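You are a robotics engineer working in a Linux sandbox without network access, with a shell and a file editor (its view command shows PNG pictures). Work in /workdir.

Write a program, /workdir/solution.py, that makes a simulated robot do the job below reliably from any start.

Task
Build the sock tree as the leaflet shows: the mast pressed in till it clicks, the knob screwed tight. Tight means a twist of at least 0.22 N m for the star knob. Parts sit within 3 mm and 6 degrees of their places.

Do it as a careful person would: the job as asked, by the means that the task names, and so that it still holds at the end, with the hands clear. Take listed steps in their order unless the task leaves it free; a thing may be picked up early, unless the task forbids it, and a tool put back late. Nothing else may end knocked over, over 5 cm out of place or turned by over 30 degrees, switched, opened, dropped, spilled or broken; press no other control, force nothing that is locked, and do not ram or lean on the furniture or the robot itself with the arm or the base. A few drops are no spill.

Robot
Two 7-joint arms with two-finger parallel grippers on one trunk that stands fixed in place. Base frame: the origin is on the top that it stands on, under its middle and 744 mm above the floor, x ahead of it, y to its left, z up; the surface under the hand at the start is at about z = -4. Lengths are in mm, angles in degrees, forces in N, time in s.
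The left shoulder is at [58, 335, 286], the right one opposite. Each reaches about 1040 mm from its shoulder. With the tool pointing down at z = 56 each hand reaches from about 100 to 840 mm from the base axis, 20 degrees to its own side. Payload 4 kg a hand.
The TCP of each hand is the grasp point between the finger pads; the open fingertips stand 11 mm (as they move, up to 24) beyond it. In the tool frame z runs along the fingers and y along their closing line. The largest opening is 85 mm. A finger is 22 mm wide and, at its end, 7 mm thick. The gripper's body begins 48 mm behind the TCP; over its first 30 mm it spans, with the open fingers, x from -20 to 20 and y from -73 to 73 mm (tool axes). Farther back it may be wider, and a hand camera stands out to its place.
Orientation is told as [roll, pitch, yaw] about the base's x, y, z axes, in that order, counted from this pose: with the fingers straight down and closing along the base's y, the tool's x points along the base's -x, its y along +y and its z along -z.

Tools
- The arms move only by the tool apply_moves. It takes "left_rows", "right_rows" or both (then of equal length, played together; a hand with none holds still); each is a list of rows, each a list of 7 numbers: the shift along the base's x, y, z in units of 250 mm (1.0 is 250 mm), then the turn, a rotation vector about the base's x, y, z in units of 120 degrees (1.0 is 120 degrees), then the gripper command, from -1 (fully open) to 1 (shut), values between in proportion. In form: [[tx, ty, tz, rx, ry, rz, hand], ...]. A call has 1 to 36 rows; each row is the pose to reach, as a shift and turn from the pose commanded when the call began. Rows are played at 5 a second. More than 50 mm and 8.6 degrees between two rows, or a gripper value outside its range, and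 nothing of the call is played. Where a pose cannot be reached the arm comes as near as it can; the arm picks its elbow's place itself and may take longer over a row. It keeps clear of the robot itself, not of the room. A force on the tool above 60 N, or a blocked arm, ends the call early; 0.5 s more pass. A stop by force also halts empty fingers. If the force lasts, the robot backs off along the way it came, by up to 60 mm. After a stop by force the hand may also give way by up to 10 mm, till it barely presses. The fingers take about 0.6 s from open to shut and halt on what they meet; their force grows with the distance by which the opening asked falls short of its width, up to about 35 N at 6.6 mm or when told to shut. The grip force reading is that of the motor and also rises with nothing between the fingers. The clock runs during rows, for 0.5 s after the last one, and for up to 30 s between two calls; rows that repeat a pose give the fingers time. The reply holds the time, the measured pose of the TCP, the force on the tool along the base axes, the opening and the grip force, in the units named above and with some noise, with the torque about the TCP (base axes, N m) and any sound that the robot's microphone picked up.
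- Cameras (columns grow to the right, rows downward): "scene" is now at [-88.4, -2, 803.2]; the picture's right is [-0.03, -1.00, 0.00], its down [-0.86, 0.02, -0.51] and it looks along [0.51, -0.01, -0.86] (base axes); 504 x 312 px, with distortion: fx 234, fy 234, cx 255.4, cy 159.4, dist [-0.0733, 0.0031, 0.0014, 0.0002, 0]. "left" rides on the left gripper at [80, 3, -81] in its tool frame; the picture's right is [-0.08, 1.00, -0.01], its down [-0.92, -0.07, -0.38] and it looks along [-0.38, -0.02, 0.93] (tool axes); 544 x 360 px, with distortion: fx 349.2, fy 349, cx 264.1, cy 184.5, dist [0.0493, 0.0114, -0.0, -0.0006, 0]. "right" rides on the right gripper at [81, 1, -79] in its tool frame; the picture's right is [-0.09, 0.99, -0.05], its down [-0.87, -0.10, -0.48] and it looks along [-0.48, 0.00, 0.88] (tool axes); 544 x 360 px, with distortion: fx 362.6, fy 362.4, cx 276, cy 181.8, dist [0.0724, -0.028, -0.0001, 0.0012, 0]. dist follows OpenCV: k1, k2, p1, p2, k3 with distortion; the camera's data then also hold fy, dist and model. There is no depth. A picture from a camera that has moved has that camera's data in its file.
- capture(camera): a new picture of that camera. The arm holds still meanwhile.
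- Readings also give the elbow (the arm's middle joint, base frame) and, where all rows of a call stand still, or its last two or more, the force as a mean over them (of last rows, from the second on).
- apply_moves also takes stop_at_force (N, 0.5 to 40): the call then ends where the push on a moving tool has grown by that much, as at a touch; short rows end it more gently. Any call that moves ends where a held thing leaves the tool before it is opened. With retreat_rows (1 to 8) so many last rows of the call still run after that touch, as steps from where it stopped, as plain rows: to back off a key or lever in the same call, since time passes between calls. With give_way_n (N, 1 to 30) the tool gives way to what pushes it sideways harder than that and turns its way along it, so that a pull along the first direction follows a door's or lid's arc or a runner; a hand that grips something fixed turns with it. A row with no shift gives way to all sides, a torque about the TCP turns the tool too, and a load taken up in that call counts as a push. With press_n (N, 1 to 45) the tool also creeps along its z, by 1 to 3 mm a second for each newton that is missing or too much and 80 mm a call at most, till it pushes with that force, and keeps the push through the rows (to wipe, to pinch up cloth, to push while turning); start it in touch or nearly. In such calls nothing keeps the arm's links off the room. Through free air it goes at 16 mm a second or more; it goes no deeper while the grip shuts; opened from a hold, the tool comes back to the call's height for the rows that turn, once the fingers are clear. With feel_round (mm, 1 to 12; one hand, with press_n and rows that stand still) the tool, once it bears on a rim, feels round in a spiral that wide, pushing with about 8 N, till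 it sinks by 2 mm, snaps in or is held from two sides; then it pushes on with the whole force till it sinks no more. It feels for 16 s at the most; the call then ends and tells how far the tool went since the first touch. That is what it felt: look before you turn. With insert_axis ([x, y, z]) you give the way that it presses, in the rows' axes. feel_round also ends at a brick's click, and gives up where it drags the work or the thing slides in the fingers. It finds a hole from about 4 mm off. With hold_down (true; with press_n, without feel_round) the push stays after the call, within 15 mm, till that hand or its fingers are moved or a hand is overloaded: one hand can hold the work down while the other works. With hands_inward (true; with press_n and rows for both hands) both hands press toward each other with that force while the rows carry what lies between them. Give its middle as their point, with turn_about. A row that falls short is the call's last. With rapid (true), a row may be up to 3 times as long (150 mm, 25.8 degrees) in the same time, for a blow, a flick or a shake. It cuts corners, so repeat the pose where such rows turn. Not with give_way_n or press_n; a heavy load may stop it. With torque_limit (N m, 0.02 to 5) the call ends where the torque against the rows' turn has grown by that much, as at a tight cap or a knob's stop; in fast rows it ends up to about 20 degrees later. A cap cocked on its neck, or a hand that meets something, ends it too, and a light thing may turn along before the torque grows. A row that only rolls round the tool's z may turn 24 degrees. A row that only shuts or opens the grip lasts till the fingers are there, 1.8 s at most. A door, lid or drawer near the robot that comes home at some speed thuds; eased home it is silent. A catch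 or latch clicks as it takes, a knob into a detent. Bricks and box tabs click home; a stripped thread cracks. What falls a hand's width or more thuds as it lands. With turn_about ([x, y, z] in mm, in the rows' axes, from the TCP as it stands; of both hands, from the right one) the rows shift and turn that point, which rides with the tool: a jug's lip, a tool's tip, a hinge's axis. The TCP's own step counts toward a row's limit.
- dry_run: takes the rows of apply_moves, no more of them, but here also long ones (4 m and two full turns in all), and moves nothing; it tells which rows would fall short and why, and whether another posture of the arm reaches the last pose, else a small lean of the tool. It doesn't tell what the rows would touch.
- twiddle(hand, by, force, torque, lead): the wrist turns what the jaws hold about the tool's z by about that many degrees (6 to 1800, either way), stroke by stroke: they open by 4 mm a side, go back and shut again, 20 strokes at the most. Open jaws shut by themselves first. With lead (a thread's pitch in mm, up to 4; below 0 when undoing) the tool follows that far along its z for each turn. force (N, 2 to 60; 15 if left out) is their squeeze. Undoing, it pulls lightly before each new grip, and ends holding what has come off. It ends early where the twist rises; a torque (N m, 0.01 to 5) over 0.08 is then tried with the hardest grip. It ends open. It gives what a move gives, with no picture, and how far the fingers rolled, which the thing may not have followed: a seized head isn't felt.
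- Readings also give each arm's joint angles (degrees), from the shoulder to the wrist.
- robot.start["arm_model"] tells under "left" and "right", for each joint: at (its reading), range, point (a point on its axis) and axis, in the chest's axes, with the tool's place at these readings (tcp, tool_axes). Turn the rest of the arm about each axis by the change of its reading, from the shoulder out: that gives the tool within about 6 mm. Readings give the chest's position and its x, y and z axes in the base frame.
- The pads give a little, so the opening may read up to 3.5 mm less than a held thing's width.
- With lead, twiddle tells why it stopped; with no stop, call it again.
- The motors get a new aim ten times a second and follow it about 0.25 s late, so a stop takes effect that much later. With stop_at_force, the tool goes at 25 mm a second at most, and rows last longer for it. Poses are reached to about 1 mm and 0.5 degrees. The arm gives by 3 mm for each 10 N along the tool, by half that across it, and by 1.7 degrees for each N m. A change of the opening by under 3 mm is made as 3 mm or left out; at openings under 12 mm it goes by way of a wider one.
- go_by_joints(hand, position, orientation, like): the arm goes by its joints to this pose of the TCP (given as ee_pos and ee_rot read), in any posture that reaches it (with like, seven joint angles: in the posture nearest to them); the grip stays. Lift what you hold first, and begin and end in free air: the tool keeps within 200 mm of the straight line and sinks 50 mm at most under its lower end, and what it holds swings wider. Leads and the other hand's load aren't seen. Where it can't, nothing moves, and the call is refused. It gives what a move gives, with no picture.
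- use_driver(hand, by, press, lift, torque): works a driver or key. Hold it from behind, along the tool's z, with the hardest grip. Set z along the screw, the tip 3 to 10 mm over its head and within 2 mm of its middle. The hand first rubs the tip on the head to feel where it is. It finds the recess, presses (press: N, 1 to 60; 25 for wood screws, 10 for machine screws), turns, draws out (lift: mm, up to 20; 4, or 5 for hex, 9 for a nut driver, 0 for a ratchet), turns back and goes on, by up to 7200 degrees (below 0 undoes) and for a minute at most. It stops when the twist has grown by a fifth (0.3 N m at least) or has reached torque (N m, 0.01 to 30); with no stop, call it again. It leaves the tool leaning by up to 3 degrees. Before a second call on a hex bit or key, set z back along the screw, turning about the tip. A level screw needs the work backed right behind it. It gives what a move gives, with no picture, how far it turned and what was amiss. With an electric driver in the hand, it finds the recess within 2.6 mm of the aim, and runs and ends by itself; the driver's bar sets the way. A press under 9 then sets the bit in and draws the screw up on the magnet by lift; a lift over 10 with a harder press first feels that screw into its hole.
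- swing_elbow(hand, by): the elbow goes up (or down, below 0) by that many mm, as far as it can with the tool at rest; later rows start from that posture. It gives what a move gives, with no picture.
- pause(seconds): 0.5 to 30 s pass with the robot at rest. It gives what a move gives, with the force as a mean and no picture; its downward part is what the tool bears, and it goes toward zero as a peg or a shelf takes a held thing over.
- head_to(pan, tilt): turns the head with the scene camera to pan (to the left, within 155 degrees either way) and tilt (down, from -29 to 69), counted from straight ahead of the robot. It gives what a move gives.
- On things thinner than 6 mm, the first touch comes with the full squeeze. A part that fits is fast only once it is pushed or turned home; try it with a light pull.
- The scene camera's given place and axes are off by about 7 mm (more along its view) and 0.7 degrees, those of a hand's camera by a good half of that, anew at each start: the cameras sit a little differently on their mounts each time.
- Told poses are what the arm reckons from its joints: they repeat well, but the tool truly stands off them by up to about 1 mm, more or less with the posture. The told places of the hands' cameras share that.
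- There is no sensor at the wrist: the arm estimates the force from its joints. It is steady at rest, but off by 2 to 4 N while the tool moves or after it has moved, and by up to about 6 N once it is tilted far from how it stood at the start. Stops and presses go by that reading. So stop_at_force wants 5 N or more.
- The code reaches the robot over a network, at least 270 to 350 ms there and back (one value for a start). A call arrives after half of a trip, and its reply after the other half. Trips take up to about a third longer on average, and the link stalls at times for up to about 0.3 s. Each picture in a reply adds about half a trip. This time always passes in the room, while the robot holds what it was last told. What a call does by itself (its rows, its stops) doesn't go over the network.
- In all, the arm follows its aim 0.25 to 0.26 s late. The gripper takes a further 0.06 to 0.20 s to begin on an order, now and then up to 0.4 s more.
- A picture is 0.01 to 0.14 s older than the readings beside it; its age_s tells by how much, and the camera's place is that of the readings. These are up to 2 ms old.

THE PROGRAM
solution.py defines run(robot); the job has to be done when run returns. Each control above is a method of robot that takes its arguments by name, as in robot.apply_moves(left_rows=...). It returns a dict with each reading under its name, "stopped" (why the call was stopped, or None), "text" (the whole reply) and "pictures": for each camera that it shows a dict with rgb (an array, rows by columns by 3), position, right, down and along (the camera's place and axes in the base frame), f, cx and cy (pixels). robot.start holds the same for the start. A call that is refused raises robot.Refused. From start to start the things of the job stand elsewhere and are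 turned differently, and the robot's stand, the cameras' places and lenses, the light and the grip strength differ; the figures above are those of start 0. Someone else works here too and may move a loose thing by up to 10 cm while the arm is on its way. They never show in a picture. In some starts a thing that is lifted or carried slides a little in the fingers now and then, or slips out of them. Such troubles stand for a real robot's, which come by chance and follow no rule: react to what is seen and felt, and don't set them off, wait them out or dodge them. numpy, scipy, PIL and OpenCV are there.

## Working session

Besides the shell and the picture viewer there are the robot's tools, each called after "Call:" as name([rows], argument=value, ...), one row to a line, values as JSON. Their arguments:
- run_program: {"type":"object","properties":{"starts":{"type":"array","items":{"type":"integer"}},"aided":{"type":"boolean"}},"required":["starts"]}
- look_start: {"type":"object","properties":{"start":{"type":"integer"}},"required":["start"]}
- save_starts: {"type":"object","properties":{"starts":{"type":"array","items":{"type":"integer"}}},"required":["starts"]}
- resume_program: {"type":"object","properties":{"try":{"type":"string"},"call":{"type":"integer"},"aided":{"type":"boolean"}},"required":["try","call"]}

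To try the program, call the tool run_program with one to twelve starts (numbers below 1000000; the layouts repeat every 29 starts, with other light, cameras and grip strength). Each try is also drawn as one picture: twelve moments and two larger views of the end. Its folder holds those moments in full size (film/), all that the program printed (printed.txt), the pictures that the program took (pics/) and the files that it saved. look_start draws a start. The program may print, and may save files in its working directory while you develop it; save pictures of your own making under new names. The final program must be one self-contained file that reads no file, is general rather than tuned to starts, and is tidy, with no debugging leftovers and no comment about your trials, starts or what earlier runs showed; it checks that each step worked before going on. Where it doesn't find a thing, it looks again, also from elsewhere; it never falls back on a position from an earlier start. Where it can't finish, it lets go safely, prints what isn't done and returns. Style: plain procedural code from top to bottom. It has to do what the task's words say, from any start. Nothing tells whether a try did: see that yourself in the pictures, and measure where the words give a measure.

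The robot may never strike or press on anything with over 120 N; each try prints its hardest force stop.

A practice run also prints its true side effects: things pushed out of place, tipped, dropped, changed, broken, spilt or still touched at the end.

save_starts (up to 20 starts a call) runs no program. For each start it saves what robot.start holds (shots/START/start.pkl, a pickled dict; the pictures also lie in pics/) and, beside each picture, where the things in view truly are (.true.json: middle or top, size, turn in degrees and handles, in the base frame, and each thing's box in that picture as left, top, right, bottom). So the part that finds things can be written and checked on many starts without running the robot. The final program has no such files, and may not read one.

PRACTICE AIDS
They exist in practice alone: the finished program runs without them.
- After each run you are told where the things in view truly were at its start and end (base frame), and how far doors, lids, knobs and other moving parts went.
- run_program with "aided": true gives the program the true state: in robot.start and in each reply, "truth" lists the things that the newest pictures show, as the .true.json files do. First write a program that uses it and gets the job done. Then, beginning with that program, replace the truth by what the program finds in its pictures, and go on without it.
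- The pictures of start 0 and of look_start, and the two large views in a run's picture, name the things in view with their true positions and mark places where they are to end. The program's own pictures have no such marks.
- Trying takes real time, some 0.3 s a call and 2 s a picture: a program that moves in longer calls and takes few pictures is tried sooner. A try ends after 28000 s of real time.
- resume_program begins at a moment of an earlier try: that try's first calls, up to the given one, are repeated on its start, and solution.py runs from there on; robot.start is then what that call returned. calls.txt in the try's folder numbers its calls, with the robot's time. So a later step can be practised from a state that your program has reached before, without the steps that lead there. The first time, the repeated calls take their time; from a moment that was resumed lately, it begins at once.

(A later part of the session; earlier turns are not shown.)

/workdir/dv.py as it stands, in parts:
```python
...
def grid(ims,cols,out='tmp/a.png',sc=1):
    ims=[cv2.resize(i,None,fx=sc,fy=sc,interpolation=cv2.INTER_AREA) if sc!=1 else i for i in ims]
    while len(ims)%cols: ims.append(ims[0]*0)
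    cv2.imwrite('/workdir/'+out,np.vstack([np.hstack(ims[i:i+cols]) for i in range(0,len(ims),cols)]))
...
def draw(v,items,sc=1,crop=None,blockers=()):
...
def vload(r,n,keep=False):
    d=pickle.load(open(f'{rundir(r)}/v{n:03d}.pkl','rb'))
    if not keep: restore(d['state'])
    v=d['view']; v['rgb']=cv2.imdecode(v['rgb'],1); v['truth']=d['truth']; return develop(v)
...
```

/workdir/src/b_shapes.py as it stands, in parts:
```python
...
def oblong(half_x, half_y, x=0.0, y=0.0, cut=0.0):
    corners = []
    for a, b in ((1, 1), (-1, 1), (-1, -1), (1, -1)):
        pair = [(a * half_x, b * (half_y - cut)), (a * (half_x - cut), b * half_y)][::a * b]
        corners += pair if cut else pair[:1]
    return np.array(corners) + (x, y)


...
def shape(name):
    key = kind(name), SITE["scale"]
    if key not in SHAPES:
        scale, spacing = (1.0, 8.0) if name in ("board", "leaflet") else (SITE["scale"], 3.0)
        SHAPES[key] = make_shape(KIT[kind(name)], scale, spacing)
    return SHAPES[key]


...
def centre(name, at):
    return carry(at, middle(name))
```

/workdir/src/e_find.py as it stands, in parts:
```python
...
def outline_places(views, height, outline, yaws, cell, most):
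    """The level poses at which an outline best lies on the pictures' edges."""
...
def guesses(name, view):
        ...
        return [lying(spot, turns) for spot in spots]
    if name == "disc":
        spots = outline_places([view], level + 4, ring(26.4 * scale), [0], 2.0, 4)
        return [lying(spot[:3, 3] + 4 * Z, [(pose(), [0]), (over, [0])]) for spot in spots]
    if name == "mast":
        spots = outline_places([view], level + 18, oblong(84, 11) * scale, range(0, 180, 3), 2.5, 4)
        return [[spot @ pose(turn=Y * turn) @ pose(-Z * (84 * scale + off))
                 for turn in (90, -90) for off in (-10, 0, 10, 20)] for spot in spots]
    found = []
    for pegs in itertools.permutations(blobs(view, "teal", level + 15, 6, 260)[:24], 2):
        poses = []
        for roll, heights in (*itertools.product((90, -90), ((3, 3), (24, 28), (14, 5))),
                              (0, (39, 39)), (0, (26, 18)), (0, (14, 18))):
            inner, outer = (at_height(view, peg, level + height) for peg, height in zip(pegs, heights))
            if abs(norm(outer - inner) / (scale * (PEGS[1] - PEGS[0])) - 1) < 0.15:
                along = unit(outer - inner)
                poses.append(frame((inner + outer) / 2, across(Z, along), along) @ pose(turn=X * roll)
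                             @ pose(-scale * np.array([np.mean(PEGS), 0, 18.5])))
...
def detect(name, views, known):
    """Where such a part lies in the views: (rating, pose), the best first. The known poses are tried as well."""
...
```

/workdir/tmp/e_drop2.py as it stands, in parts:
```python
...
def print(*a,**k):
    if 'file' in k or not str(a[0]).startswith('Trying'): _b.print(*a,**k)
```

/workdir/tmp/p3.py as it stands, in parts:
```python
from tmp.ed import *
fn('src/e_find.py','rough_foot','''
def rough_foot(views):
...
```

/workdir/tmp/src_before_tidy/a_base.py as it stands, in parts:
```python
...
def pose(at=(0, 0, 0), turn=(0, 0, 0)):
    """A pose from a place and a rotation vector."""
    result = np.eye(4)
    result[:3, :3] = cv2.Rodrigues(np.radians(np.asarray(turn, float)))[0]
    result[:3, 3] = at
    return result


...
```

```bash
cd /workdir && cat src/h_build.py; cat dv.py; cat show.py; cat tmp/ed.py; cat build.py
```

```text
# ---------------------------------------------------------------- building the tree

SOCKET_FLOOR = 15.5
PITCH, SNUG, TIGHT = 1.25, 0.1, 0.3     # the knob's thread, and its twist in N m
GOES_ON = {"mast": ["foot"], "hub": ["mast"], "arm": ["hub"], "disc": ["mast", "hub"], "knob": ["mast", "hub", "disc"]}


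def seats(name):
    """The poses that a part may take in the tree, and how far above them it begins to go on."""
    scale, sort = SITE["scale"], kind(name)
    clamp = SHOULDER + HUB_HIGH + BAR_HIGH
    spot, step, entry = {
        "mast": (Z * SOCKET_FLOOR, 90, SOCKET_TOP - SOCKET_FLOOR),
        "hub": (Z * SHOULDER, 90, STUD_TIP - SHOULDER),
        "arm": (X * HOLE_OUT + Z * HUB_HIGH, 90, LEG_LONG),
        "disc": (Z * clamp, 30, STUD_TIP - clamp),
        "knob": (Z * (clamp + DISC_HIGH), 30, STUD_TIP - clamp - DISC_HIGH)}[sort]
    poses = [PLACE[GOES_ON[sort][0]] @ pose(turn=Z * yaw) @ pose(spot * scale) for yaw in range(0, 360, step)]
    taken = [PLACE[other] for other in BUILT if kind(other) == sort and other != name]
    return [at for at in poses if all(norm(at[:3, 3] - other[:3, 3]) > 10 for other in taken)], entry * scale


def solids_of(name, at):
    return [planes @ inv(at) for planes in shape(name)["solids"]]


def tree_shape(names, near):
    """The edges of these parts of the tree round a spot, as one shape in the base frame."""
    pieces = []
    for number, name in enumerate(names):
        form, at = shape(name), PLACE[name]
        piece = {key: form[key] @ at[:3, :3].T for key in ("tangents", "faces", "other faces", "outward")}
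        piece.update(points=carry(at, form["points"]), piece=form["piece"] + 10 * number, colour=form["colour"])
        pieces.append({key: values[norm(piece["points"] - near) < 90] for key, values in piece.items()})
    whole = {key: np.concatenate([piece[key] for piece in pieces]) for key in pieces[0]}
    return dict(whole, solids=[planes for name in BUILT for planes in solids_of(name, PLACE[name])])


def see_tree(names, near, views, spread=(3, 3, 0.3, 0.01, 0.01, 1)):
    """Brings the tree's place in line with views of these parts of it."""
    change, score = fit(tree_shape(names, near), pose(), views, (14, 10, 6, 4, 2, 2), spread, pivot=pose(near))
    if score < 0.25:
        search_tree()
        raise Trouble("the tree was not in its place")
    move_tree(change)


def steadied(view, names, near):
    """The view of the hand that looks on, shifted till it shows the tree where the working hand has found it."""
    pivot = frame(near, near - view["eye"][:3, 3], view["eye"][:3, 0])
    spread = (2, 2, 0.1, 0.01, 0.01, 0.01)
    change, score = fit(tree_shape(names, near), pose(), [behind_load(view)], (8, 6, 4, 2, 2), spread, pivot)
    return dict(view, eye=inv(change) @ view["eye"]) if score > 0.25 else view


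def behind_load(view):
    """The view, with what the hands hold counted among what hides things from it."""
    for hand, hold in HELD.items():
        tool = view["tool"] if view["camera"] == hand else tool_pose(hand)
        view = blocked(view, tool @ hold["seat"] @ shape(hold["name"])["boxes"])
    return view


def lookouts(hand, over, points):
    """Poses near the one over the tree, those first from which the loaded hand sees the most of these points."""
    rated = []
    for side, pitch in itertools.product(range(0, 360, 45), (0, 12, 24)):
        tool = shifted(over, 12 * Z + 45 * heading(side)) @ pose(turn=Y * pitch)
        hidden = 1 - in_sight(behind_load(view_from(hand, tool)), points).mean()
        rated.append((strain(hand, tool) + pitch / 50 + 3 * hidden, tool))
    return [tool for _, tool in cheapest(rated)]


def bring_over(hand):
    """Carries the part over one of its places in the tree. Gives that place's number and a picture taken on the way."""
    hold = HELD[hand]
    name, (targets, _) = hold["name"], seats(hold["name"])
    costs = setting_costs(hand, name, hold)
    costs += [norm(turn_between(tool_pose(hand) @ hold["seat"], target)) / 400 for target in targets]
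    top = max(carry(PLACE[part], shape(part)["points"])[:, 2].max() for part in BUILT)
    park(OTHER[hand])
    for k in np.roll(np.argsort(costs)[:np.sum(costs < 100)], -hold["failures"]):
        bottom = carry(targets[k], shape(name)["points"])[:, 2].min()
        over = shifted(targets[k] @ inv(hold["seat"]), Z * (top + 16 - bottom))
        points = tree_shape(GOES_ON[kind(name)], targets[k][:3, 3])["points"]
        points = points[np.argsort(norm(points - targets[k][:3, 3]))[:300:3]]
        for tool in lookouts(hand, over, points)[:3]:
            arrived = travel(hand, tool, over)
            check_hold(hand)
            if arrived:
                view = snap(hand)
                slide(hand, over, 15)
                return k, view
    raise Trouble(f"the {kind(name)} cannot be brought over the tree")


def look_on(hand, target):
    """Brings the other hand's camera to where it sees, from the side, the held part and its place in the tree."""
    hold, tool = HELD[hand], tool_pose(hand)
    points = shape(hold["name"])["points"]
    points = points[np.argsort(norm(points))[:180:6]]
    points = np.concatenate([carry(at, points) for at in (target, shifted(target, 25 * Z), tool @ hold["seat"])])
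    sights = [unit(heading(side) * slope - Z) for slope in (1.2, 1.7, 2.5) for side in range(0, 360, 15)]
    sights = [sight for sight in sights if angle(sight, target[:3, 3] - (tool @ MOUNT[hand])[:3, 3]) > 35]
    if JAWS[OTHER[hand]] < WIDE:
        set_jaws(OTHER[hand], WIDE)
    for distance, sideways in ((220, 0.6), (220, 0.3), (300, 0.3), (260, 0)):
        if look([OTHER[hand]], points, distance, [sight for sight in sights if abs(sight @ tool[:3, 1]) >= sideways]):
            return True
    return False


def see_both(hand, near, earlier):
    """Finds the tree and the held part anew, in new pictures by both hands."""
    check_hold(hand)
    sort = kind(HELD[hand]["name"])
    own, side = snap(hand), snap(OTHER[hand])
    if earlier:
        see_tree(GOES_ON[sort], near, [behind_load(view) for view in (*earlier, own)])
    see_held(hand, [blocked(view, tree_boxes()) for view in (own, steadied(side, GOES_ON[sort], near))])


def lower(hand, home, short):
    """Lowers the part till it is within so much of home, feeling round for the hole where it sticks."""
    for _ in range(3):
        slide(hand, shifted(tool_pose(hand), Z * (home[2, 3] - 2 - tool_pose(hand)[2, 3])), 1.5, stop_at_force=6)
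        check_hold(hand)
        if tool_pose(hand)[2, 3] - home[2, 3] < short:
            return
        play(hand, [row(hand)] * 2, press_n=9, feel_round=3, insert_axis=[0, 0, -1])


def astray(at, target):
    """How far a part is from a pose, in mm, and how far it leans, in degrees."""
    return norm(at[:3, 3] - target[:3, 3]), angle(at[:3, 2], target[:3, 2])


def insert(hand, k, lookout):
    """Sets the held part into its place of this number and checks that it is in. The hand keeps hold of it."""
    hold = HELD[hand]
    name, sort = hold["name"], kind(hold["name"])
    targets, entry = seats(name)
    near, short = targets[k][:3, 3] + entry / 2 * Z, {"mast": 5, "knob": entry + 1.5}.get(sort, 3)
    need(look_on(hand, targets[k]), f"the other hand cannot see the {sort}")
    for height in (entry + 7, entry + 3):
        see_both(hand, near, [lookout])
        target = seats(name)[0][k]
        home = target @ inv(hold["seat"])
        drive(hand, line(tool_pose(hand), shifted(home, Z * max(tool_pose(hand)[2, 3] - home[2, 3], height)), 5))
        slide(hand, shifted(home, height * Z), 5, stop_at_force=7)
    lower(hand, home, short)
    see_both(hand, near, [])
    off, lean = astray(tool_pose(hand) @ hold["seat"], target)
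    need(off < short + 0.5 and lean < 6, f"the {sort} did not go in")


def seen_in_place(name, target, views):
    """The part's pose, where the views show it at this place in the tree; else None."""
    views = [blocked(steadied(view, GOES_ON[kind(name)], target[:3, 3]), tree_boxes()) for view in views]
    fits = [fit(shape(name), target @ pose(turn=Y * droop), views, (12, 8, 5, 3, 2), (1, 1, 1, 2, 2, 2), target)
            for droop in (0, 2.5, 5)]
    score, at = best_of((score, at) for at, score in fits)
    off, lean = astray(at, target)
    return at if score > 0.2 and off < 5 and lean < 8 else None


def check_built(name, target):
    """Makes sure that a part stands in its place without the fingers, looking again from elsewhere if in doubt."""
    PLACE[name] = target
    at = seen_in_place(name, target, [snap(hand) for hand in HANDS])
    if at is None:
        views = look_twice(HANDS, carry(target, shape(name)["points"][::15]), 260)
        at = seen_in_place(name, target, views) if views else None
    if at is None:
        SITE["lost at"] = PLACE.pop(name)[:3, 3]
        raise Trouble(f"the {kind(name)} did not stay in its place")
    PLACE[name] = at if kind(name) == "arm" else target
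    BUILT.append(name)


def reach_over(spot, opening):
    """Brings an open hand straight over a spot on the tree's axis and finds the tree from there.

    Gives that hand and its pose at the spot.
    """
    tools = [spot @ pose(turn=Z * yaw) @ DOWN for yaw in range(0, 360, 90)]
    options = [(strain(hand, way_in(shifted(at, 25 * Z))).max() + norm(at[:3, 3] - shoulder(hand)) / 1000, hand, at)
               for hand in HANDS for at in tools]
    for _, hand, tool in cheapest(options):
        park(OTHER[hand])
        set_jaws(hand, opening)
        if travel(hand, shifted(tool, 80 * Z), tool):
            before, upright = PLACE["mast"], [name for name in BUILT if name in ("mast", "hub", "disc")]
            see_tree(upright, spot[:3, 3] - 30 * Z, [snap(hand)], (3, 3, 0.05, 0.01, 0.01, 0.5))
            return hand, PLACE["mast"] @ inv(before) @ tool
    raise Trouble("no hand gets over the tree")


def clicked():
    return any("snap" in sound or "click" in sound for sound in HEARD)


def press_mast():
    """Presses on the mast's shoulder, a fingertip on either side of the tenon, till it clicks."""
    hand, tool = reach_over(PLACE["mast"] @ pose(Z * (SHOULDER * SITE["scale"] + fingertip(12) + 3)), 34)
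    slide(hand, tool, 5, stop_at_force=9)
    set_jaws(hand, 0)
    for force in (25, 35, 45, 45) if abs(opening_of(hand) - 11.9 * SITE["scale"]) < 3 else ():
        play(hand, [row(hand)] * 12, press_n=force)
        if clicked():
            break
    slide(hand, shifted(tool_pose(hand), 2 * Z))
    set_jaws(hand, 34)
    back_off(hand, 80)
    need(clicked(), "the mast has not clicked in")


def start_thread(hand):
    """Turns the knob about its own axis under a light push, as far as the wrist goes, so that its thread catches."""
    tool = tool_pose(hand)
    axis = (tool @ HELD[hand]["seat"])[:3, 3]
    turns = [-8 * Z * k for k in range(1, 37)]
    path = [pose(axis, turn) @ shifted(tool, -axis) for turn in turns]
    while len(turns) > 1 and not follow(hand, path[:len(turns)], joints_of(hand)):
        turns = turns[:-3] or turns[:1]
    rows = [row(hand, turn=turn) for turn in turns]
    play(hand, rows, press_n=5, torque_limit=TIGHT, turn_about=(axis - tool[:3, 3]).tolist())
    check_hold(hand)


def twist(hand, by, torque):
    """Turns the knob on, stroke by stroke; tells whether the twist rose to this torque."""
    return "torque" in str(call("twiddle", hand=hand, by=by, lead=PITCH, torque=torque)["stopped"])


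def screw_knob():
    """Runs the knob down the stud and tightens it on the disc."""
    spot = pose(Z * (4 * SITE["scale"] + fingertip(33.5)))
    hand, tool = reach_over(PLACE["knob"] @ spot, 55)
    slide(hand, tool, 5, stop_at_force=9)
    tight = any(twist(hand, 720, SNUG) for _ in range(5)) and twist(hand, 50, TIGHT)
    seat = seats("knob")[0][0]
    height = PLACE["knob"][2, 3] + tool_pose(hand)[2, 3] - tool[2, 3] - seat[2, 3]
    PLACE["knob"] = shifted(seat, Z * max(height, 0))
    set_jaws(hand, 55)
    back_off(hand, 80)
    need(tight, "the knob does not come tight")
    need(height < 3, "the knob sticks above the disc")


def build(sort):
    """Adds one part of this kind to the tree. One that slips out right over its place may have dropped into it."""
    hand = fetch(sort)
    name = HELD[hand]["name"]
    k, lookout = bring_over(hand)
    over, perch = tool_pose(hand), pose(Z * (seats(name)[1] if sort == "knob" else 0))
    try:
        insert(hand, k, lookout)
        if sort == "knob":
            start_thread(hand)
            turned = inv(seats(name)[0][k]) @ tool_pose(hand) @ HELD[hand]["seat"]
            perch = frame(Z * turned[2, 3], Z, turned[:3, 0])
        let_go(hand)
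    except Trouble:
        if hand in HELD:
            slide(hand, shifted(tool_pose(hand), Z * (over[2, 3] - tool_pose(hand)[2, 3])), 4)
            raise
        back_off(hand)
    check_built(name, seats(name)[0][k] @ perch)


def persist(step, *arguments):
    """Does a step, and does it over where it goes wrong."""
    for left in reversed(range(8)):
        try:
            return step(*arguments)
        except Trouble as trouble:
            need(left, str(trouble))
            print(f"Trying again: {trouble}.")
            for hold in HELD.values():
                hold["failures"] += 1


def wake(robot):
    RIG.update(robot.start, robot=robot)
    SITE.update(gain={}, scale=1.0, level=3.0, fixed={"trunk": TRUNK}, screens=np.zeros((0, 4, 4)))
    keep_above(UNSEEN)
    for hand in HANDS:
        LENS[hand], JAWS[hand] = robot.start["pictures"][hand], WIDE
        eye = frame(*(LENS[hand][key] for key in ("position", "along", "right")))
        TOLD[hand] = MOUNT[hand] = inv(tool_pose(hand)) @ eye


def clear_away(hand):
    """Lays down what the hand may still hold, if need be right where it is, and parks the hand."""
    if hand in HELD and not put_down(hand):
        slide(hand, shifted(tool_pose(hand), Z * (SITE["level"] - tool_pose(hand)[2, 3])), 5, stop_at_force=6)
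        let_go(hand)
    park(hand)


def run(robot):
    wake(robot)
    steps = [("find the parts", survey), ("set the mast in", build, "mast"), ("press it home", press_mast),
             *((f"fit {part}", build, kind(part)) for part in PARTS[1:]), ("screw the knob tight", screw_knob)]
    try:
        while steps:
            persist(*steps[0][1:])
            del steps[0]
        print("The sock tree is built.")
    except Trouble as trouble:
        print(f"Stopped: {trouble}. Not done: {', '.join(step[0] for step in steps)}.")
    for hand in sorted(HANDS, key=lambda hand: hand not in HELD):
        try:
            persist(clear_away, hand)
        except Trouble as trouble:
            print(f"The {hand} hand is not parked: {trouble}.")


import pickle,cv2,numpy as np
def load(s): return pickle.load(open(f'/workdir/data/{s}.pkl','rb'))
def grid(ims,cols,out='tmp/a.png',sc=1):
    ims=[cv2.resize(i,None,fx=sc,fy=sc,interpolation=cv2.INTER_AREA) if sc!=1 else i for i in ims]
    while len(ims)%cols: ims.append(ims[0]*0)
    cv2.imwrite('/workdir/'+out,np.vstack([np.hstack(ims[i:i+cols]) for i in range(0,len(ims),cols)]))
def bgr(c): return c['rgb'][:,:,::-1].copy()
STARTS=[0,1,2,4,7,8,11,13,14,16,17,19,20,22,24]
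import glob,time
def source(parts='abcd'):
    s=''.join(open(f).read() for f in sorted(glob.glob('/workdir/src/*.py')) if f.split('/')[-1][0] in parts)
    return s
exec(compile(source('abcdefgh'),'solution','exec'))
def mkview(c):
    h=c['hand']; v=dict(c,camera=h,own=np.zeros((0,4,4)),eye=frame(c['position'],c['along'],c['right']))
    if h!='scene':
        v['tool']=v['eye']@inv(TOLD[h]); v['own']=v['tool']@finger_boxes(c['opening'])
    return develop(v)
def tru(D,n): return [t for t in D['start']['truth'] if n in t['name']]
def setup(s):
    D=load(s); RIG.update(D['start']); SITE.clear(); PLACE.clear(); SITE.update(gain={},scale=1.0,fixed={},screens=np.zeros((0,4,4)))
    for h in HANDS:
        M=[inv(c['tool'])@frame(c['position'],c['along'],c['right']) for c in D['foot']+D['close'] if c['hand']==h]
        c=D['start']['pictures'][h]; TOLD[h]=MOUNT[h]=inv(tool_pose(h))@frame(c['position'],c['along'],c['right']); D['M'+h]=M
    return D
def draw(v,items,sc=1,crop=None,blockers=()):
    im=bgr(v); im=cv2.convertScaleAbs(im,alpha=min(2,130/np.median(im))); im=cv2.resize(im,None,fx=sc,fy=sc,interpolation=cv2.INTER_CUBIC); allp=[]
    for form,at in items:
        i,px,n,o=visible_edges(form,at,v); allp.append(px)
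        for p,oo in zip(px,o):
            q=tuple(np.round(((p+.5)*sc-.5)*16).astype(int)); cv2.circle(im,q,12 if sc>1 else 4,(255,0,255) if oo else (0,200,0),-1,cv2.LINE_AA,4)
    if crop:
        p=np.concatenate(allp); c=(p.min(0)+p.max(0))/2*sc if len(p) else (0,0)
        im=cv2.getRectSubPix(im,crop,(float(int(c[0]))+.5,float(int(c[1]))+.5))
    return im
def calib(D):
    f=tru(D,'foot')[0]; F=pose([*f['centre'][:2],f['foot_top_z'][0]],Z*f['yaw']); SITE['scale']=f['size'][0]/150
    V=[mkview(c) for c in D['foot']+D['survey']]
    for h in HANDS:
        px=[]
        for v in V:
            if v['camera']==h:
                P=carry(F,np.c_[ring(100,60),np.zeros(60)]); px.append(sample(v['rgb'].astype(np.float32),project(v,P[in_sight(v,P)])))
        SITE['gain'][h]=1/np.median(np.concatenate(px),0)
    V=[develop(v) for v in V]
    F2,q=calibrate(V,F); V=[develop(v) for v in V]
    return F,F2,q,V
np.set_printoptions(suppress=True,precision=1,linewidth=200)
def site(s):
    D=setup(s); F,F2,q,V=calib(D); b=tru(D,'board')[0]; SITE['level']=F2[2,3]; PLACE['foot']=F2
    SITE['board']=pose([*b['centre'][:2],0],Z*b['yaw']); balance_colours(V); fit_board(V[-8:])
    l=tru(D,'leaflet')[0]; L=pose([*l['centre'][:2],F2[2,3]-9],Z*l['yaw'])
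    if L[:3,1]@(np.array(b['centre'])-l['centre'])>0: L=L@pose(turn=Z*180)
    L=L@pose((0,-96,0)); SITE['fixed']['leaflet']=np.array([L@pose(turn=X*62)@box((-214,214),(-2,302),(-8,2)),L@box((-180,180),(125,200),(0,230))])
    return D,V
def quick(s):
    st,V,n,C,S,M,P=pickle.load(open(f'/workdir/data/site{s}.pkl','rb'))
    RIG.update(st); SITE.clear(); SITE.update(S); SITE['screens']=SITE['fixed']['leaflet'][:1]; MOUNT.update(M); PLACE.clear(); PLACE.update(P)
    return dict(start=st),V[:n],V[n:],C
def restore(st):
    for k,v in st.items():
        if k=='_N': continue
        g=globals()[k]; g.clear(); (g.extend if k in('BUILT','HEARD') else g.update)(v)
    GRIPS.clear()
def rundir(r):
    return glob.glob(f'/workdir/runs/*{r}')[-1] if not r.startswith('runs') else '/workdir/'+r
def state(r,n): restore(pickle.load(open(f'{rundir(r)}/state_{n}.pkl','rb')))
def vload(r,n,keep=False):
    d=pickle.load(open(f'{rundir(r)}/v{n:03d}.pkl','rb'))
    if not keep: restore(d['state'])
    v=d['view']; v['rgb']=cv2.imdecode(v['rgb'],1); v['truth']=d['truth']; return develop(v)
def items(v):
    held=[h['name'] for h in HELD.values()]
    return [(shape(n),at) for n,at in PLACE.items() if n not in held]+[(shape(h['name']),(v['tool'] if k==v['camera'] else tool_pose(k))@h['seat']) for k,h in HELD.items()]
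def why(hand,goal,onward=None,most=14):
    start, load, others = tool_pose(hand), load_boxes(hand), obstacles(hand)
    first, last = gaps(np.array([start @ load, goal @ load]), others)
    print('from',lean_and_yaw(start),'to',lean_and_yaw(goal),'gaps',first,last,'strain',strain(hand,goal),joints_of(hand))
    tail = [] if onward is None else line(goal, onward, 30)
    for k,st in enumerate(ways(hand,start,goal)):
        if k>=most: break
        path=through(st,32); fine=np.array(through(st,15))
        needed = np.minimum(first + 0.15 * norm(fine[:, :3, 3] - start[:3, 3]), last + 0.15 * norm(fine[:, :3, 3] - goal[:3, 3]))
        g=gaps(fine[:, None] @ load, others, 20.0)-np.minimum(needed - 1.5, 18)
        j=joints_of(hand); msg='ok'; lg=99
        for i,p in enumerate(path+tail):
            f=follow(hand,[p],j)
            if not f: msg=f'stuck {i}/{len(path)}'; break
            j=f[0]; lg=min(lg,gaps(f[1][:,1:],others).min())
        print(k,f'z{st[1][2]:.0f} yaw{st[-1][5]-st[0][5]:.0f} gap {g.min():.0f}@{g.argmin()}/{len(g)} link {lg:.0f}',msg,j.round())
def P(at,z,x): return frame(at,z,x)
"""show.py run:view[+] ... ; + draws the state saved with the next view, - draws nothing"""
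import sys
from dv import *
ims=[]; sc=1; cols=2
for a in sys.argv[1:]:
    if a[0]=='x': sc=int(a[1:]); continue
    if a[0]=='c': cols=int(a[1:]); continue
    if ':' in a: r,a=a.split(':')
    n=int(a.rstrip('+-')); v=vload(r,n)
    if a[-1]=='+': vload(r,n+1)
    im=draw(v,[] if a[-1]=='-' else items(v),sc); im=cv2.resize(im,(544*sc,360*sc)); cv2.putText(im,f"{r}:{a} {v['camera']}",(4,14),0,.5,(0,255,255),1); ims.append(im)
grid(ims,min(cols,len(ims)))
def sub(f,a,b):
    f='/workdir/'+f; s=open(f).read(); assert s.count(a)>=1,(f,a); open(f,'w').write(s.replace(a,b))
def fn(f,name,new):
    import re
    f='/workdir/'+f; s=open(f).read(); a=s.index('def '+name+'('); m=re.search(r'\n\n\n',s[a:]); b=a+m.start()+3 if m else len(s)
    open(f,'w').write(s[:a]+(new.strip('\n')+'\n\n\n' if new else '')+s[b:])
#!/usr/bin/env python3
"""build.py [final] [exp=file] [resume=runs/xxx/state_N.pkl]"""
import sys,glob,zlib,base64
a=dict(x.split('=') if '=' in x else (x,1) for x in sys.argv[1:])
s=''.join(open(f).read() for f in sorted(glob.glob('/workdir/src/*.py'))).rstrip()+'\n'
if 'final' not in a:
    r=base64.b64encode(zlib.compress(open(a['resume'],'rb').read())).decode() if 'resume' in a else ''
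    s+=f'\n_RESUME={r!r}\n'+open('/workdir/dev_tail.py').read()
    if 'exp' in a: s+=open(a['exp']).read()
compile(s,'solution.py','exec'); open('/workdir/solution.py','w').write(s); print(len(s.splitlines()),'lines')
```

```bash
cd /workdir && cat src/c_see.py && ./py show.py 026_start40:88- 89- 026_start46:117- 118- x2 c2
```

```text
# ---------------------------------------------------------------- pictures

def hands_in_view(hand, tool):
    """The boxes of a hand's own fingers, and of the other hand where that is at work."""
    other = OTHER[hand]
    busy = tool_pose(other) @ hand_boxes(opening_of(other)) if other in HELD else []
    return np.array([*tool @ finger_boxes(opening_of(hand)), *busy])


def make_view(picture, camera):
    """A picture with its lens, the camera's pose and the boxes of the hands that may be in its way."""
    view = dict(picture, camera=camera, own=np.zeros((0, 4, 4)))
    view["eye"] = frame(picture["position"], picture["along"], picture["right"])
    if camera in HANDS:
        view["tool"] = view["eye"] @ inv(TOLD[camera])
        view["own"] = hands_in_view(camera, view["tool"])
    return develop(view)


def develop(view):
    """Brings a view in line with what is known of its camera's place and colour cast."""
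    gain = SITE["gain"].get(view["camera"], np.full(3, 1 / 128))
    view["image"] = cv2.GaussianBlur((view["rgb"] * gain).astype(np.float32), (0, 0), 0.7)
    if view["camera"] in HANDS:
        view["eye"] = view["tool"] @ MOUNT[view["camera"]]
    return view


def snap(camera):
    return make_view(RIG["robot"].capture(camera=camera)["pictures"][camera], camera)


def distort(view, x, y):
    k1, k2, p1, p2, k3 = view["dist"]
    r2 = np.minimum(x * x + y * y, 3.0)
    radial = 1 + r2 * (k1 + r2 * (k2 + r2 * k3))
    return np.stack([x * radial + 2 * p1 * x * y + p2 * (r2 + 2 * x * x),
                     y * radial + 2 * p2 * x * y + p1 * (r2 + 2 * y * y)], -1)


def project(view, points, eye=None):
    eye = view["eye"] if eye is None else eye
    local = (points - eye[:3, 3]) @ eye[:3, :3]
    flat = np.clip(local[..., :2] / np.maximum(local[..., 2:], 1e-3), -4, 4)
    return distort(view, flat[..., 0], flat[..., 1]) * (view["f"], view["fy"]) + (view["cx"], view["cy"])


def rays(view, pixels):
    wanted = (np.asarray(pixels, float) - (view["cx"], view["cy"])) / (view["f"], view["fy"])
    flat = wanted
    for _ in range(12):
        flat = flat + wanted - distort(view, flat[..., 0], flat[..., 1])
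    return unit(np.concatenate([flat, np.ones_like(flat[..., :1])], -1) @ view["eye"][:3, :3].T)


def at_height(view, pixels, height):
    eye, way = view["eye"][:3, 3], rays(view, pixels)
    return eye + way * (height - eye[2]) / np.minimum(way[..., 2:], -1e-3)


def sample(image, pixels):
    """The picture's values between its pixels."""
    flat = pixels.reshape(-1, 2).astype(np.float32)
    padded = np.zeros((len(flat) // 1024 + 1, 1024, 2), np.float32)
    padded.reshape(-1, 2)[:len(flat)] = flat
    values = cv2.remap(image, padded, None, cv2.INTER_LINEAR, borderMode=cv2.BORDER_REPLICATE)
    return values.reshape(-1, *image.shape[2:])[:len(flat)].reshape(pixels.shape[:-1] + image.shape[2:])


def in_picture(view, pixels, margin=3):
    return ((pixels > margin) & (pixels < np.array(view["rgb"].shape[1::-1]) - 1 - margin)).all(-1)


def behind(points, eye, solids):
    """Which points are hidden from the eye by convex solids, each given by its planes."""
    if not len(solids) or not len(points):
        return np.zeros(len(points), bool)
    planes = np.concatenate(solids)
    firsts = np.cumsum([0] + [len(solid) for solid in solids[:-1]])
    near = points @ planes[:, :3].T + planes[:, 3] + 0.1 * norm(planes[:, :3])
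    far = planes[:, :3] @ eye + planes[:, 3]
    crossing = near / (near - far + 1e-12)
    enters = np.maximum.reduceat(np.where(near > far, crossing, 0), firsts, 1)
    leaves = np.minimum.reduceat(np.where(near > far, 1, crossing), firsts, 1)
    return (np.maximum(enters, 0) < np.minimum(leaves, 1)).any(1)


def box_solids(boxes, grow=1.0):
    sides = inv(boxes)[:, :3]
    planes = np.concatenate([sides, -sides], 1)
    planes[..., 3] -= 1 + grow * norm(planes[..., :3])
    return list(planes)


def in_sight(view, points):
    solids = box_solids(np.concatenate([view["own"], SITE["screens"]]), 2.0)
    return in_picture(view, project(view, points)) & ~behind(points, view["eye"][:3, 3], solids)


def likeness(rgb, colour):
    """From 0 to 1, how well values fit a colour. The board's grey is (1, 1, 1)."""
    red, green, blue = np.moveaxis(np.log(np.maximum(rgb, 0) + 0.06), -1, 0)
    if colour == "teal":
        measure = (green - red - 0.05) / 0.25
    elif colour == "red":
        measure = (red - green - 0.33) / 0.2
    elif colour == "wood":
        measure = (red - blue - 0.1) / 0.2
    elif colour == "white":
        measure = (0.4 - np.abs(red - blue) - np.abs(red - green) / 2) / 0.15
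    else:
        measure = np.ones_like(red)
    return np.clip(measure, 0, 1)


# ---------------------------------------------------------------- fitting shapes to pictures

def visible_edges(form, at, view):
    """The edge points that the view shows: their numbers, pixels, outward normals, and which are outline."""
    eye = carry(inv(at), view["eye"][:3, 3])
    toward = unit(eye - form["points"])
    one, two = dot(toward, form["faces"]), dot(toward, form["other faces"])
    outline = (np.maximum(one, two) > 0) & (np.minimum(one, two) <= 0)
    outline &= (form["colour"] != "hole") | (one > 0.3)
    crease = (np.minimum(one, two) > 0.25) & (dot(form["faces"], form["other faces"]) < 0.5)
    index = np.nonzero(outline | crease)[0]
    index = index[in_sight(view, carry(at, form["points"][index]))]
    lifted = form["points"][index] + 0.15 * form["outward"][index] * (form["colour"][index] != "hole")[:, None]
    index = index[~behind(lifted, eye, form["solids"])]
    points = form["points"][index]
    pixels = project(view, carry(at, points))
    tangents = project(view, carry(at, points + form["tangents"][index])) - pixels
    normals = unit(tangents[:, ::-1] * (1, -1))
    outward = project(view, carry(at, points + form["outward"][index])) - pixels
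    return index, pixels, normals * np.where(dot(normals, outward) < 0, -1, 1)[:, None], outline[index]


def contrast(change, level):
    """The strength of a change of colour; a change of hue counts for more than a shadow's."""
    relative = change / (level + 0.15)
    shade = relative.mean(-1)
    return np.sqrt(shade ** 2 + 4 * ((relative - shade[..., None]) ** 2).sum(-1))


def match_edges(form, at, view, reach):
    """Looks for each visible edge point along its normal, up to reach pixels either way."""
    index, pixels, normals, outline = visible_edges(form, at, view)
    steps = np.arange(-np.ceil(reach) - 3, np.ceil(reach) + 3.1, 0.5)
    lines = pixels[:, None] + normals[:, None] * steps[:, None]
    sideways = (normals[:, ::-1] * (1.2, -1.2))[:, None]
    strips = sample(view["image"], np.array([lines - sideways, lines, lines + sideways]))
    profile = strips.mean(0)
    level = profile.mean(1, keepdims=True)
    strength = contrast(profile[:, 7:-3] - profile[:, 3:-7], level) / 2
    skew = contrast(strips[2, :, 6:-6] - strips[0, :, 6:-6], level) / 2.4
    before, peak, after = strength[:, :-2], strength[:, 1:-1], strength[:, 2:]
    inner, outer, steps = profile[:, 2:-10], profile[:, 10:-2], steps[6:-6]
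    worth = np.clip((peak - 1.5 * skew) / (peak + 0.015), 0, 1) * (peak >= before) * (peak > after)
    for colour in set(form["colour"][index]):
        these = form["colour"][index] == colour
        if colour == "hole":
            worth[these] *= inner[these].sum(-1) > outer[these].sum(-1)
        else:
            worth[these] *= 0.15 + 0.85 * likeness(inner[these], colour)
            if colour in ("teal", "red", "wood"):
                worth[these & outline] *= 1 - 0.3 * likeness(outer[these & outline], colour)
    best = np.arange(len(index)), (worth * np.exp(-0.5 * (steps / reach) ** 2)).argmax(1)
    bend = np.minimum(before[best] + after[best] - 2 * peak[best], -1e-9)
    offset = steps[best[1]] + np.clip(0.25 * (before[best] - after[best]) / bend, -0.5, 0.5)
    return dict(view=view, piece=form["piece"][index], points=form["points"][index], normals=normals, offset=offset,
                found=pixels + normals * offset[:, None], worth=worth[best], outline=outline)


def misses(match, at, eye=None):
    return dot(project(match["view"], carry(at, match["points"]), eye) - match["found"], match["normals"])


def settle(residuals, worth, start, spread, width):
    """Robust least squares. The unknowns are expected within their spread of zero."""
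    x, pull = np.array(start, float), 1 / np.square(spread)
    for _ in range(3):
        now = residuals(x)
        slope = np.array([residuals(x + 0.01 * step) - now for step in np.eye(len(x))]) / 0.01
        weighted = slope * worth / (1 + (now / width) ** 2) ** 2 / max(width, 1.0) ** 2
        x -= np.linalg.solve(weighted @ slope.T + np.diag(pull), weighted @ now + pull * x)
    return x


def support(matches):
    """From 0 to 1, how much of a shape's outline the pictures bear out. Small pieces get extra weight."""
    hits = np.concatenate([(m["worth"] * np.exp(-0.5 * (m["offset"] / 1.2) ** 2))[m["outline"]] for m in matches])
    pieces = np.concatenate([m["piece"][m["outline"]] for m in matches])
    weights = 1 / np.sqrt(np.bincount(pieces)[pieces])
    return hits @ weights / (weights.sum() + 0.6)


def fit(form, at, views, reaches=(8, 5, 3, 2, 2), spread=(5, 5, 5, 5, 5, 5), pivot=None):
    """Moves a shape till its edges lie on the pictures'. Gives its pose and its support.

    The spread tells how far it may shift along, and turn about, the axes of the pivot
    (the base's axes through the shape's middle, if none is given); two more numbers
    let it stretch by so many percent along the first two.
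    """
    pivot = pose(carry(at, form["points"].mean(0))) if pivot is None else pivot
    rest, x = inv(pivot) @ at, np.zeros(len(spread))

    def moved(x):
        stretch = np.ones(4)
        stretch[:len(x) - 6] += x[6:] / 100
        return pivot @ pose(x[:3], x[3:6]) * stretch @ rest

    for reach in reaches:
        matches = [match_edges(form, moved(x), view, reach) for view in views]
        worth = np.concatenate([m["worth"] * np.where(m["outline"], 1, 0.3) for m in matches])
        x = settle(lambda x: np.concatenate([misses(m, moved(x)) for m in matches]), worth, x, spread, 0.7 * reach)
    return moved(x), support([match_edges(form, moved(x), view, 2) for view in views])


def calibrate(views, foot):
    """Finds, from views of the foot, its pose, the kit's scale and how the hand cameras really sit."""
    form, told = shape("foot"), dict(MOUNT)
    spread = np.array([20, 20, 20, 0.02, 0.02, 20, 10] + [1.5, 1.5, 1.5, 0.15, 0.15, 0.15] * 2)
    x = np.zeros(len(spread))

    def state(x):
        at = foot @ pose(x[:3], x[3:6]) @ np.diag([1 + x[6] / 100] * 3 + [1])
        return at, {hand: told[hand] @ pose(x[k:k + 3], x[k + 3:k + 6]) for hand, k in zip(HANDS, (7, 13))}

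    def residuals(x):
        at, mounts = state(x)
        return np.concatenate([misses(m, at, m["view"]["tool"] @ mounts[m["view"]["camera"]]) for m in matches])

    for reach in (14, 10, 6, 4, 2, 2):
        at, mounts = state(x)
        matches = [match_edges(form, at, dict(v, eye=v["tool"] @ mounts[v["camera"]]), reach) for v in views]
        x = settle(residuals, np.concatenate([m["worth"] for m in matches]), x, spread, 0.7 * reach)
    MOUNT.update(state(x)[1])
    SITE["scale"] *= 1 + x[6] / 100
    return foot @ pose(x[:3], x[3:6]), support(matches)
```

View /workdir/tmp/a.png

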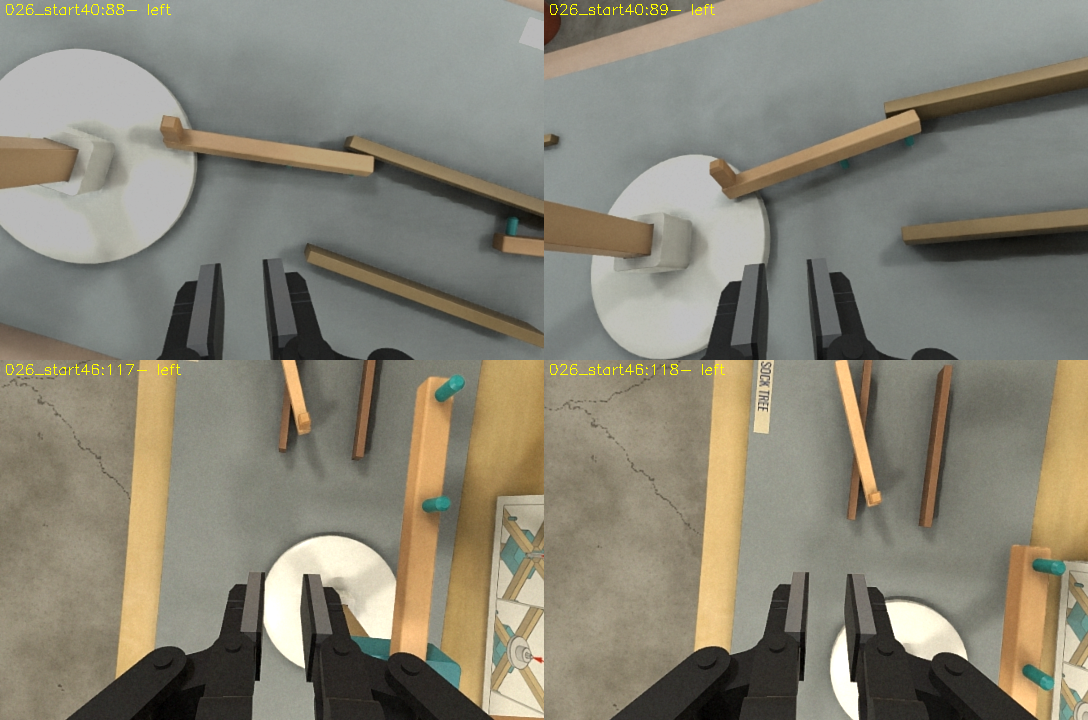

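```bash
cd /workdir && cp -r src tmp/src_026 && cat > tmp/p1.py <<'E'
from tmp.ed import *
sub('src/e_find.py','''    found = []
    for pegs in itertools''','''    bars = outline_places([view], level + 26, oblong(70.45, 5.8) * scale, range(0, 180, 3), 2.5, 6)
    found = [[bar @ pose(turn=Z * yaw) @ over @ pose(-X * (64 * scale + off)) for yaw in (0, 180) for off in (-7, 0, 7)]
             for bar in bars]
    for pegs in itertools''')
E
./py tmp/p1.py
cat > tmp/t1.py <<'E'
from dv import *
import sys
ims=[]
for r,ns in (('026_start40',(88,89)),('026_start40',(88,)),('026_start40',(89,)),('026_start46',(117,)),('026_start46',(118,)),('026_start46',(119,)),('026_start46',(120,)),('026_start46',(121,))):
    V=[vload(r,n) for n in ns]; t=time.time()
    F=detect('arm',V,[])
    print(r,ns,round(time.time()-t,1),[(t['name'],t['centre']) for t in V[0]['truth'] if 'arm' in t['name']])
    for s,at in F: print('   %.2f'%s,centre('arm',at),at[:3,0],at[:3,2])
    ims.append(draw(V[0],[(shape('arm'),at) for s,at in F if s>.25]))
grid(ims,2)
E
./py tmp/t1.py
```

```text
026_start40 (88, 89) 3.8 [('drying arm', [600.0, -76.0, 30.0]), ('drying arm', [521.0, 101.0, 199.0]), ('drying arm', [458.0, 11.0, 199.0]), ('drying arm', [646.0, -299.0, 13.0])]
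   0.47 [ 568.7 -209.    26.6] [-0.2  1.  -0. ] [-0.1 -0.  -1. ]
   0.40 [600.7 -76.7  27.1] [-0.4  0.9  0. ] [-0.  0. -1.]
   0.25 [ 639.3 -175.    26.4] [-0.2  1.   0. ] [-0.1  0.  -1. ]
026_start40 (88,) 1.8 [('drying arm', [600.0, -76.0, 30.0]), ('drying arm', [521.0, 101.0, 199.0]), ('drying arm', [458.0, 11.0, 199.0]), ('drying arm', [646.0, -299.0, 13.0])]
   0.69 [ 568.9 -194.8   36.9] [-0.2  1.   0. ] [-0.2 -0.  -1. ]
   0.40 [598.6 -72.6  25.6] [-0.4  0.9  0.1] [-0.3 -0.1 -0.9]
   0.36 [ 639.  -169.    23.2] [-0.2  1.   0.1] [ 0.1  0.1 -1. ]
   0.35 [607.4 -94.8  23.6] [ 0.4 -0.9 -0. ] [-0.3 -0.1 -0.9]
026_start40 (89,) 1.7 [('drying arm', [600.0, -76.0, 30.0]), ('drying arm', [521.0, 101.0, 199.0]), ('drying arm', [458.0, 11.0, 199.0]), ('drying arm', [646.0, -299.0, 13.0])]
   0.65 [600.5 -75.9  29. ] [ 0.4 -0.9 -0. ] [-0.3 -0.1 -0.9]
   0.28 [ 566.4 -199.8   15.7] [-0.2  1.  -0. ] [ 0.2  0.  -1. ]
026_start46 (117,) 1.0 [('drying arm', [551.0, 3.0, 211.0]), ('drying arm', [607.0, -159.0, 33.0]), ('drying arm', [566.0, 169.0, 210.0]), ('drying arm', [476.0, 94.0, 207.0])]
   0.25 [483.8  38.4  17.8] [0.1 1.  0.1] [-0.3  0.2 -0.9]
026_start46 (118,) 1.6 [('drying arm', [551.0, 3.0, 211.0]), ('drying arm', [607.0, -159.0, 33.0]), ('drying arm', [566.0, 169.0, 210.0]), ('drying arm', [476.0, 94.0, 207.0])]
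   0.59 [ 529.3 -149.7   27.3] [0.1 1.  0.2] [-0.2  0.2 -1. ]
   0.57 [ 605.4 -159.3   26. ] [ 0.3 -1.   0.1] [-0.  -0.1 -1. ]
   0.42 [ 720.6 -151.5   30.3] [ 0.1  1.  -0. ] [ 0.3 -0.  -1. ]
026_start46 (119,) 1.5 [('drying arm', [551.0, 3.0, 211.0]), ('drying arm', [607.0, -159.0, 33.0]), ('drying arm', [566.0, 169.0, 210.0]), ('drying arm', [476.0, 94.0, 207.0])]
   0.49 [437.2  -1.8  23.8] [-0.  -1.   0.1] [-0.4 -0.1 -0.9]
   0.37 [454.2 193.5  23. ] [0.2 1.  0.1] [-0.3  0.1 -0.9]
   0.32 [415.  234.2  25.1] [-0.1 -1.  -0.1] [-0.5  0.1 -0.9]
026_start46 (120,) 1.1 [('drying arm', [551.0, 3.0, 211.0]), ('drying arm', [607.0, -159.0, 33.0]), ('drying arm', [566.0, 169.0, 210.0]), ('drying arm', [476.0, 94.0, 207.0])]
   0.45 [ 608.7 -159.3   23.5] [ 0.3 -1.  -0.1] [ 0.   0.1 -1. ]
   0.36 [ 524.8 -139.1   17.2] [0.1 1.  0.1] [ 0.   0.1 -1. ]
026_start46 (121,) 1.7 [('drying arm', [551.0, 3.0, 211.0]), ('drying arm', [607.0, -159.0, 33.0]), ('drying arm', [566.0, 169.0, 210.0]), ('drying arm', [476.0, 94.0, 207.0])]
   0.39 [ 572.3 -125.2   23.6] [ 0.1 -1.   0. ] [ 0.1 -0.  -1. ]
   0.34 [ 526.1 -129.7   18.4] [-0.1 -1.  -0. ] [ 0.1 -0.  -1. ]
```

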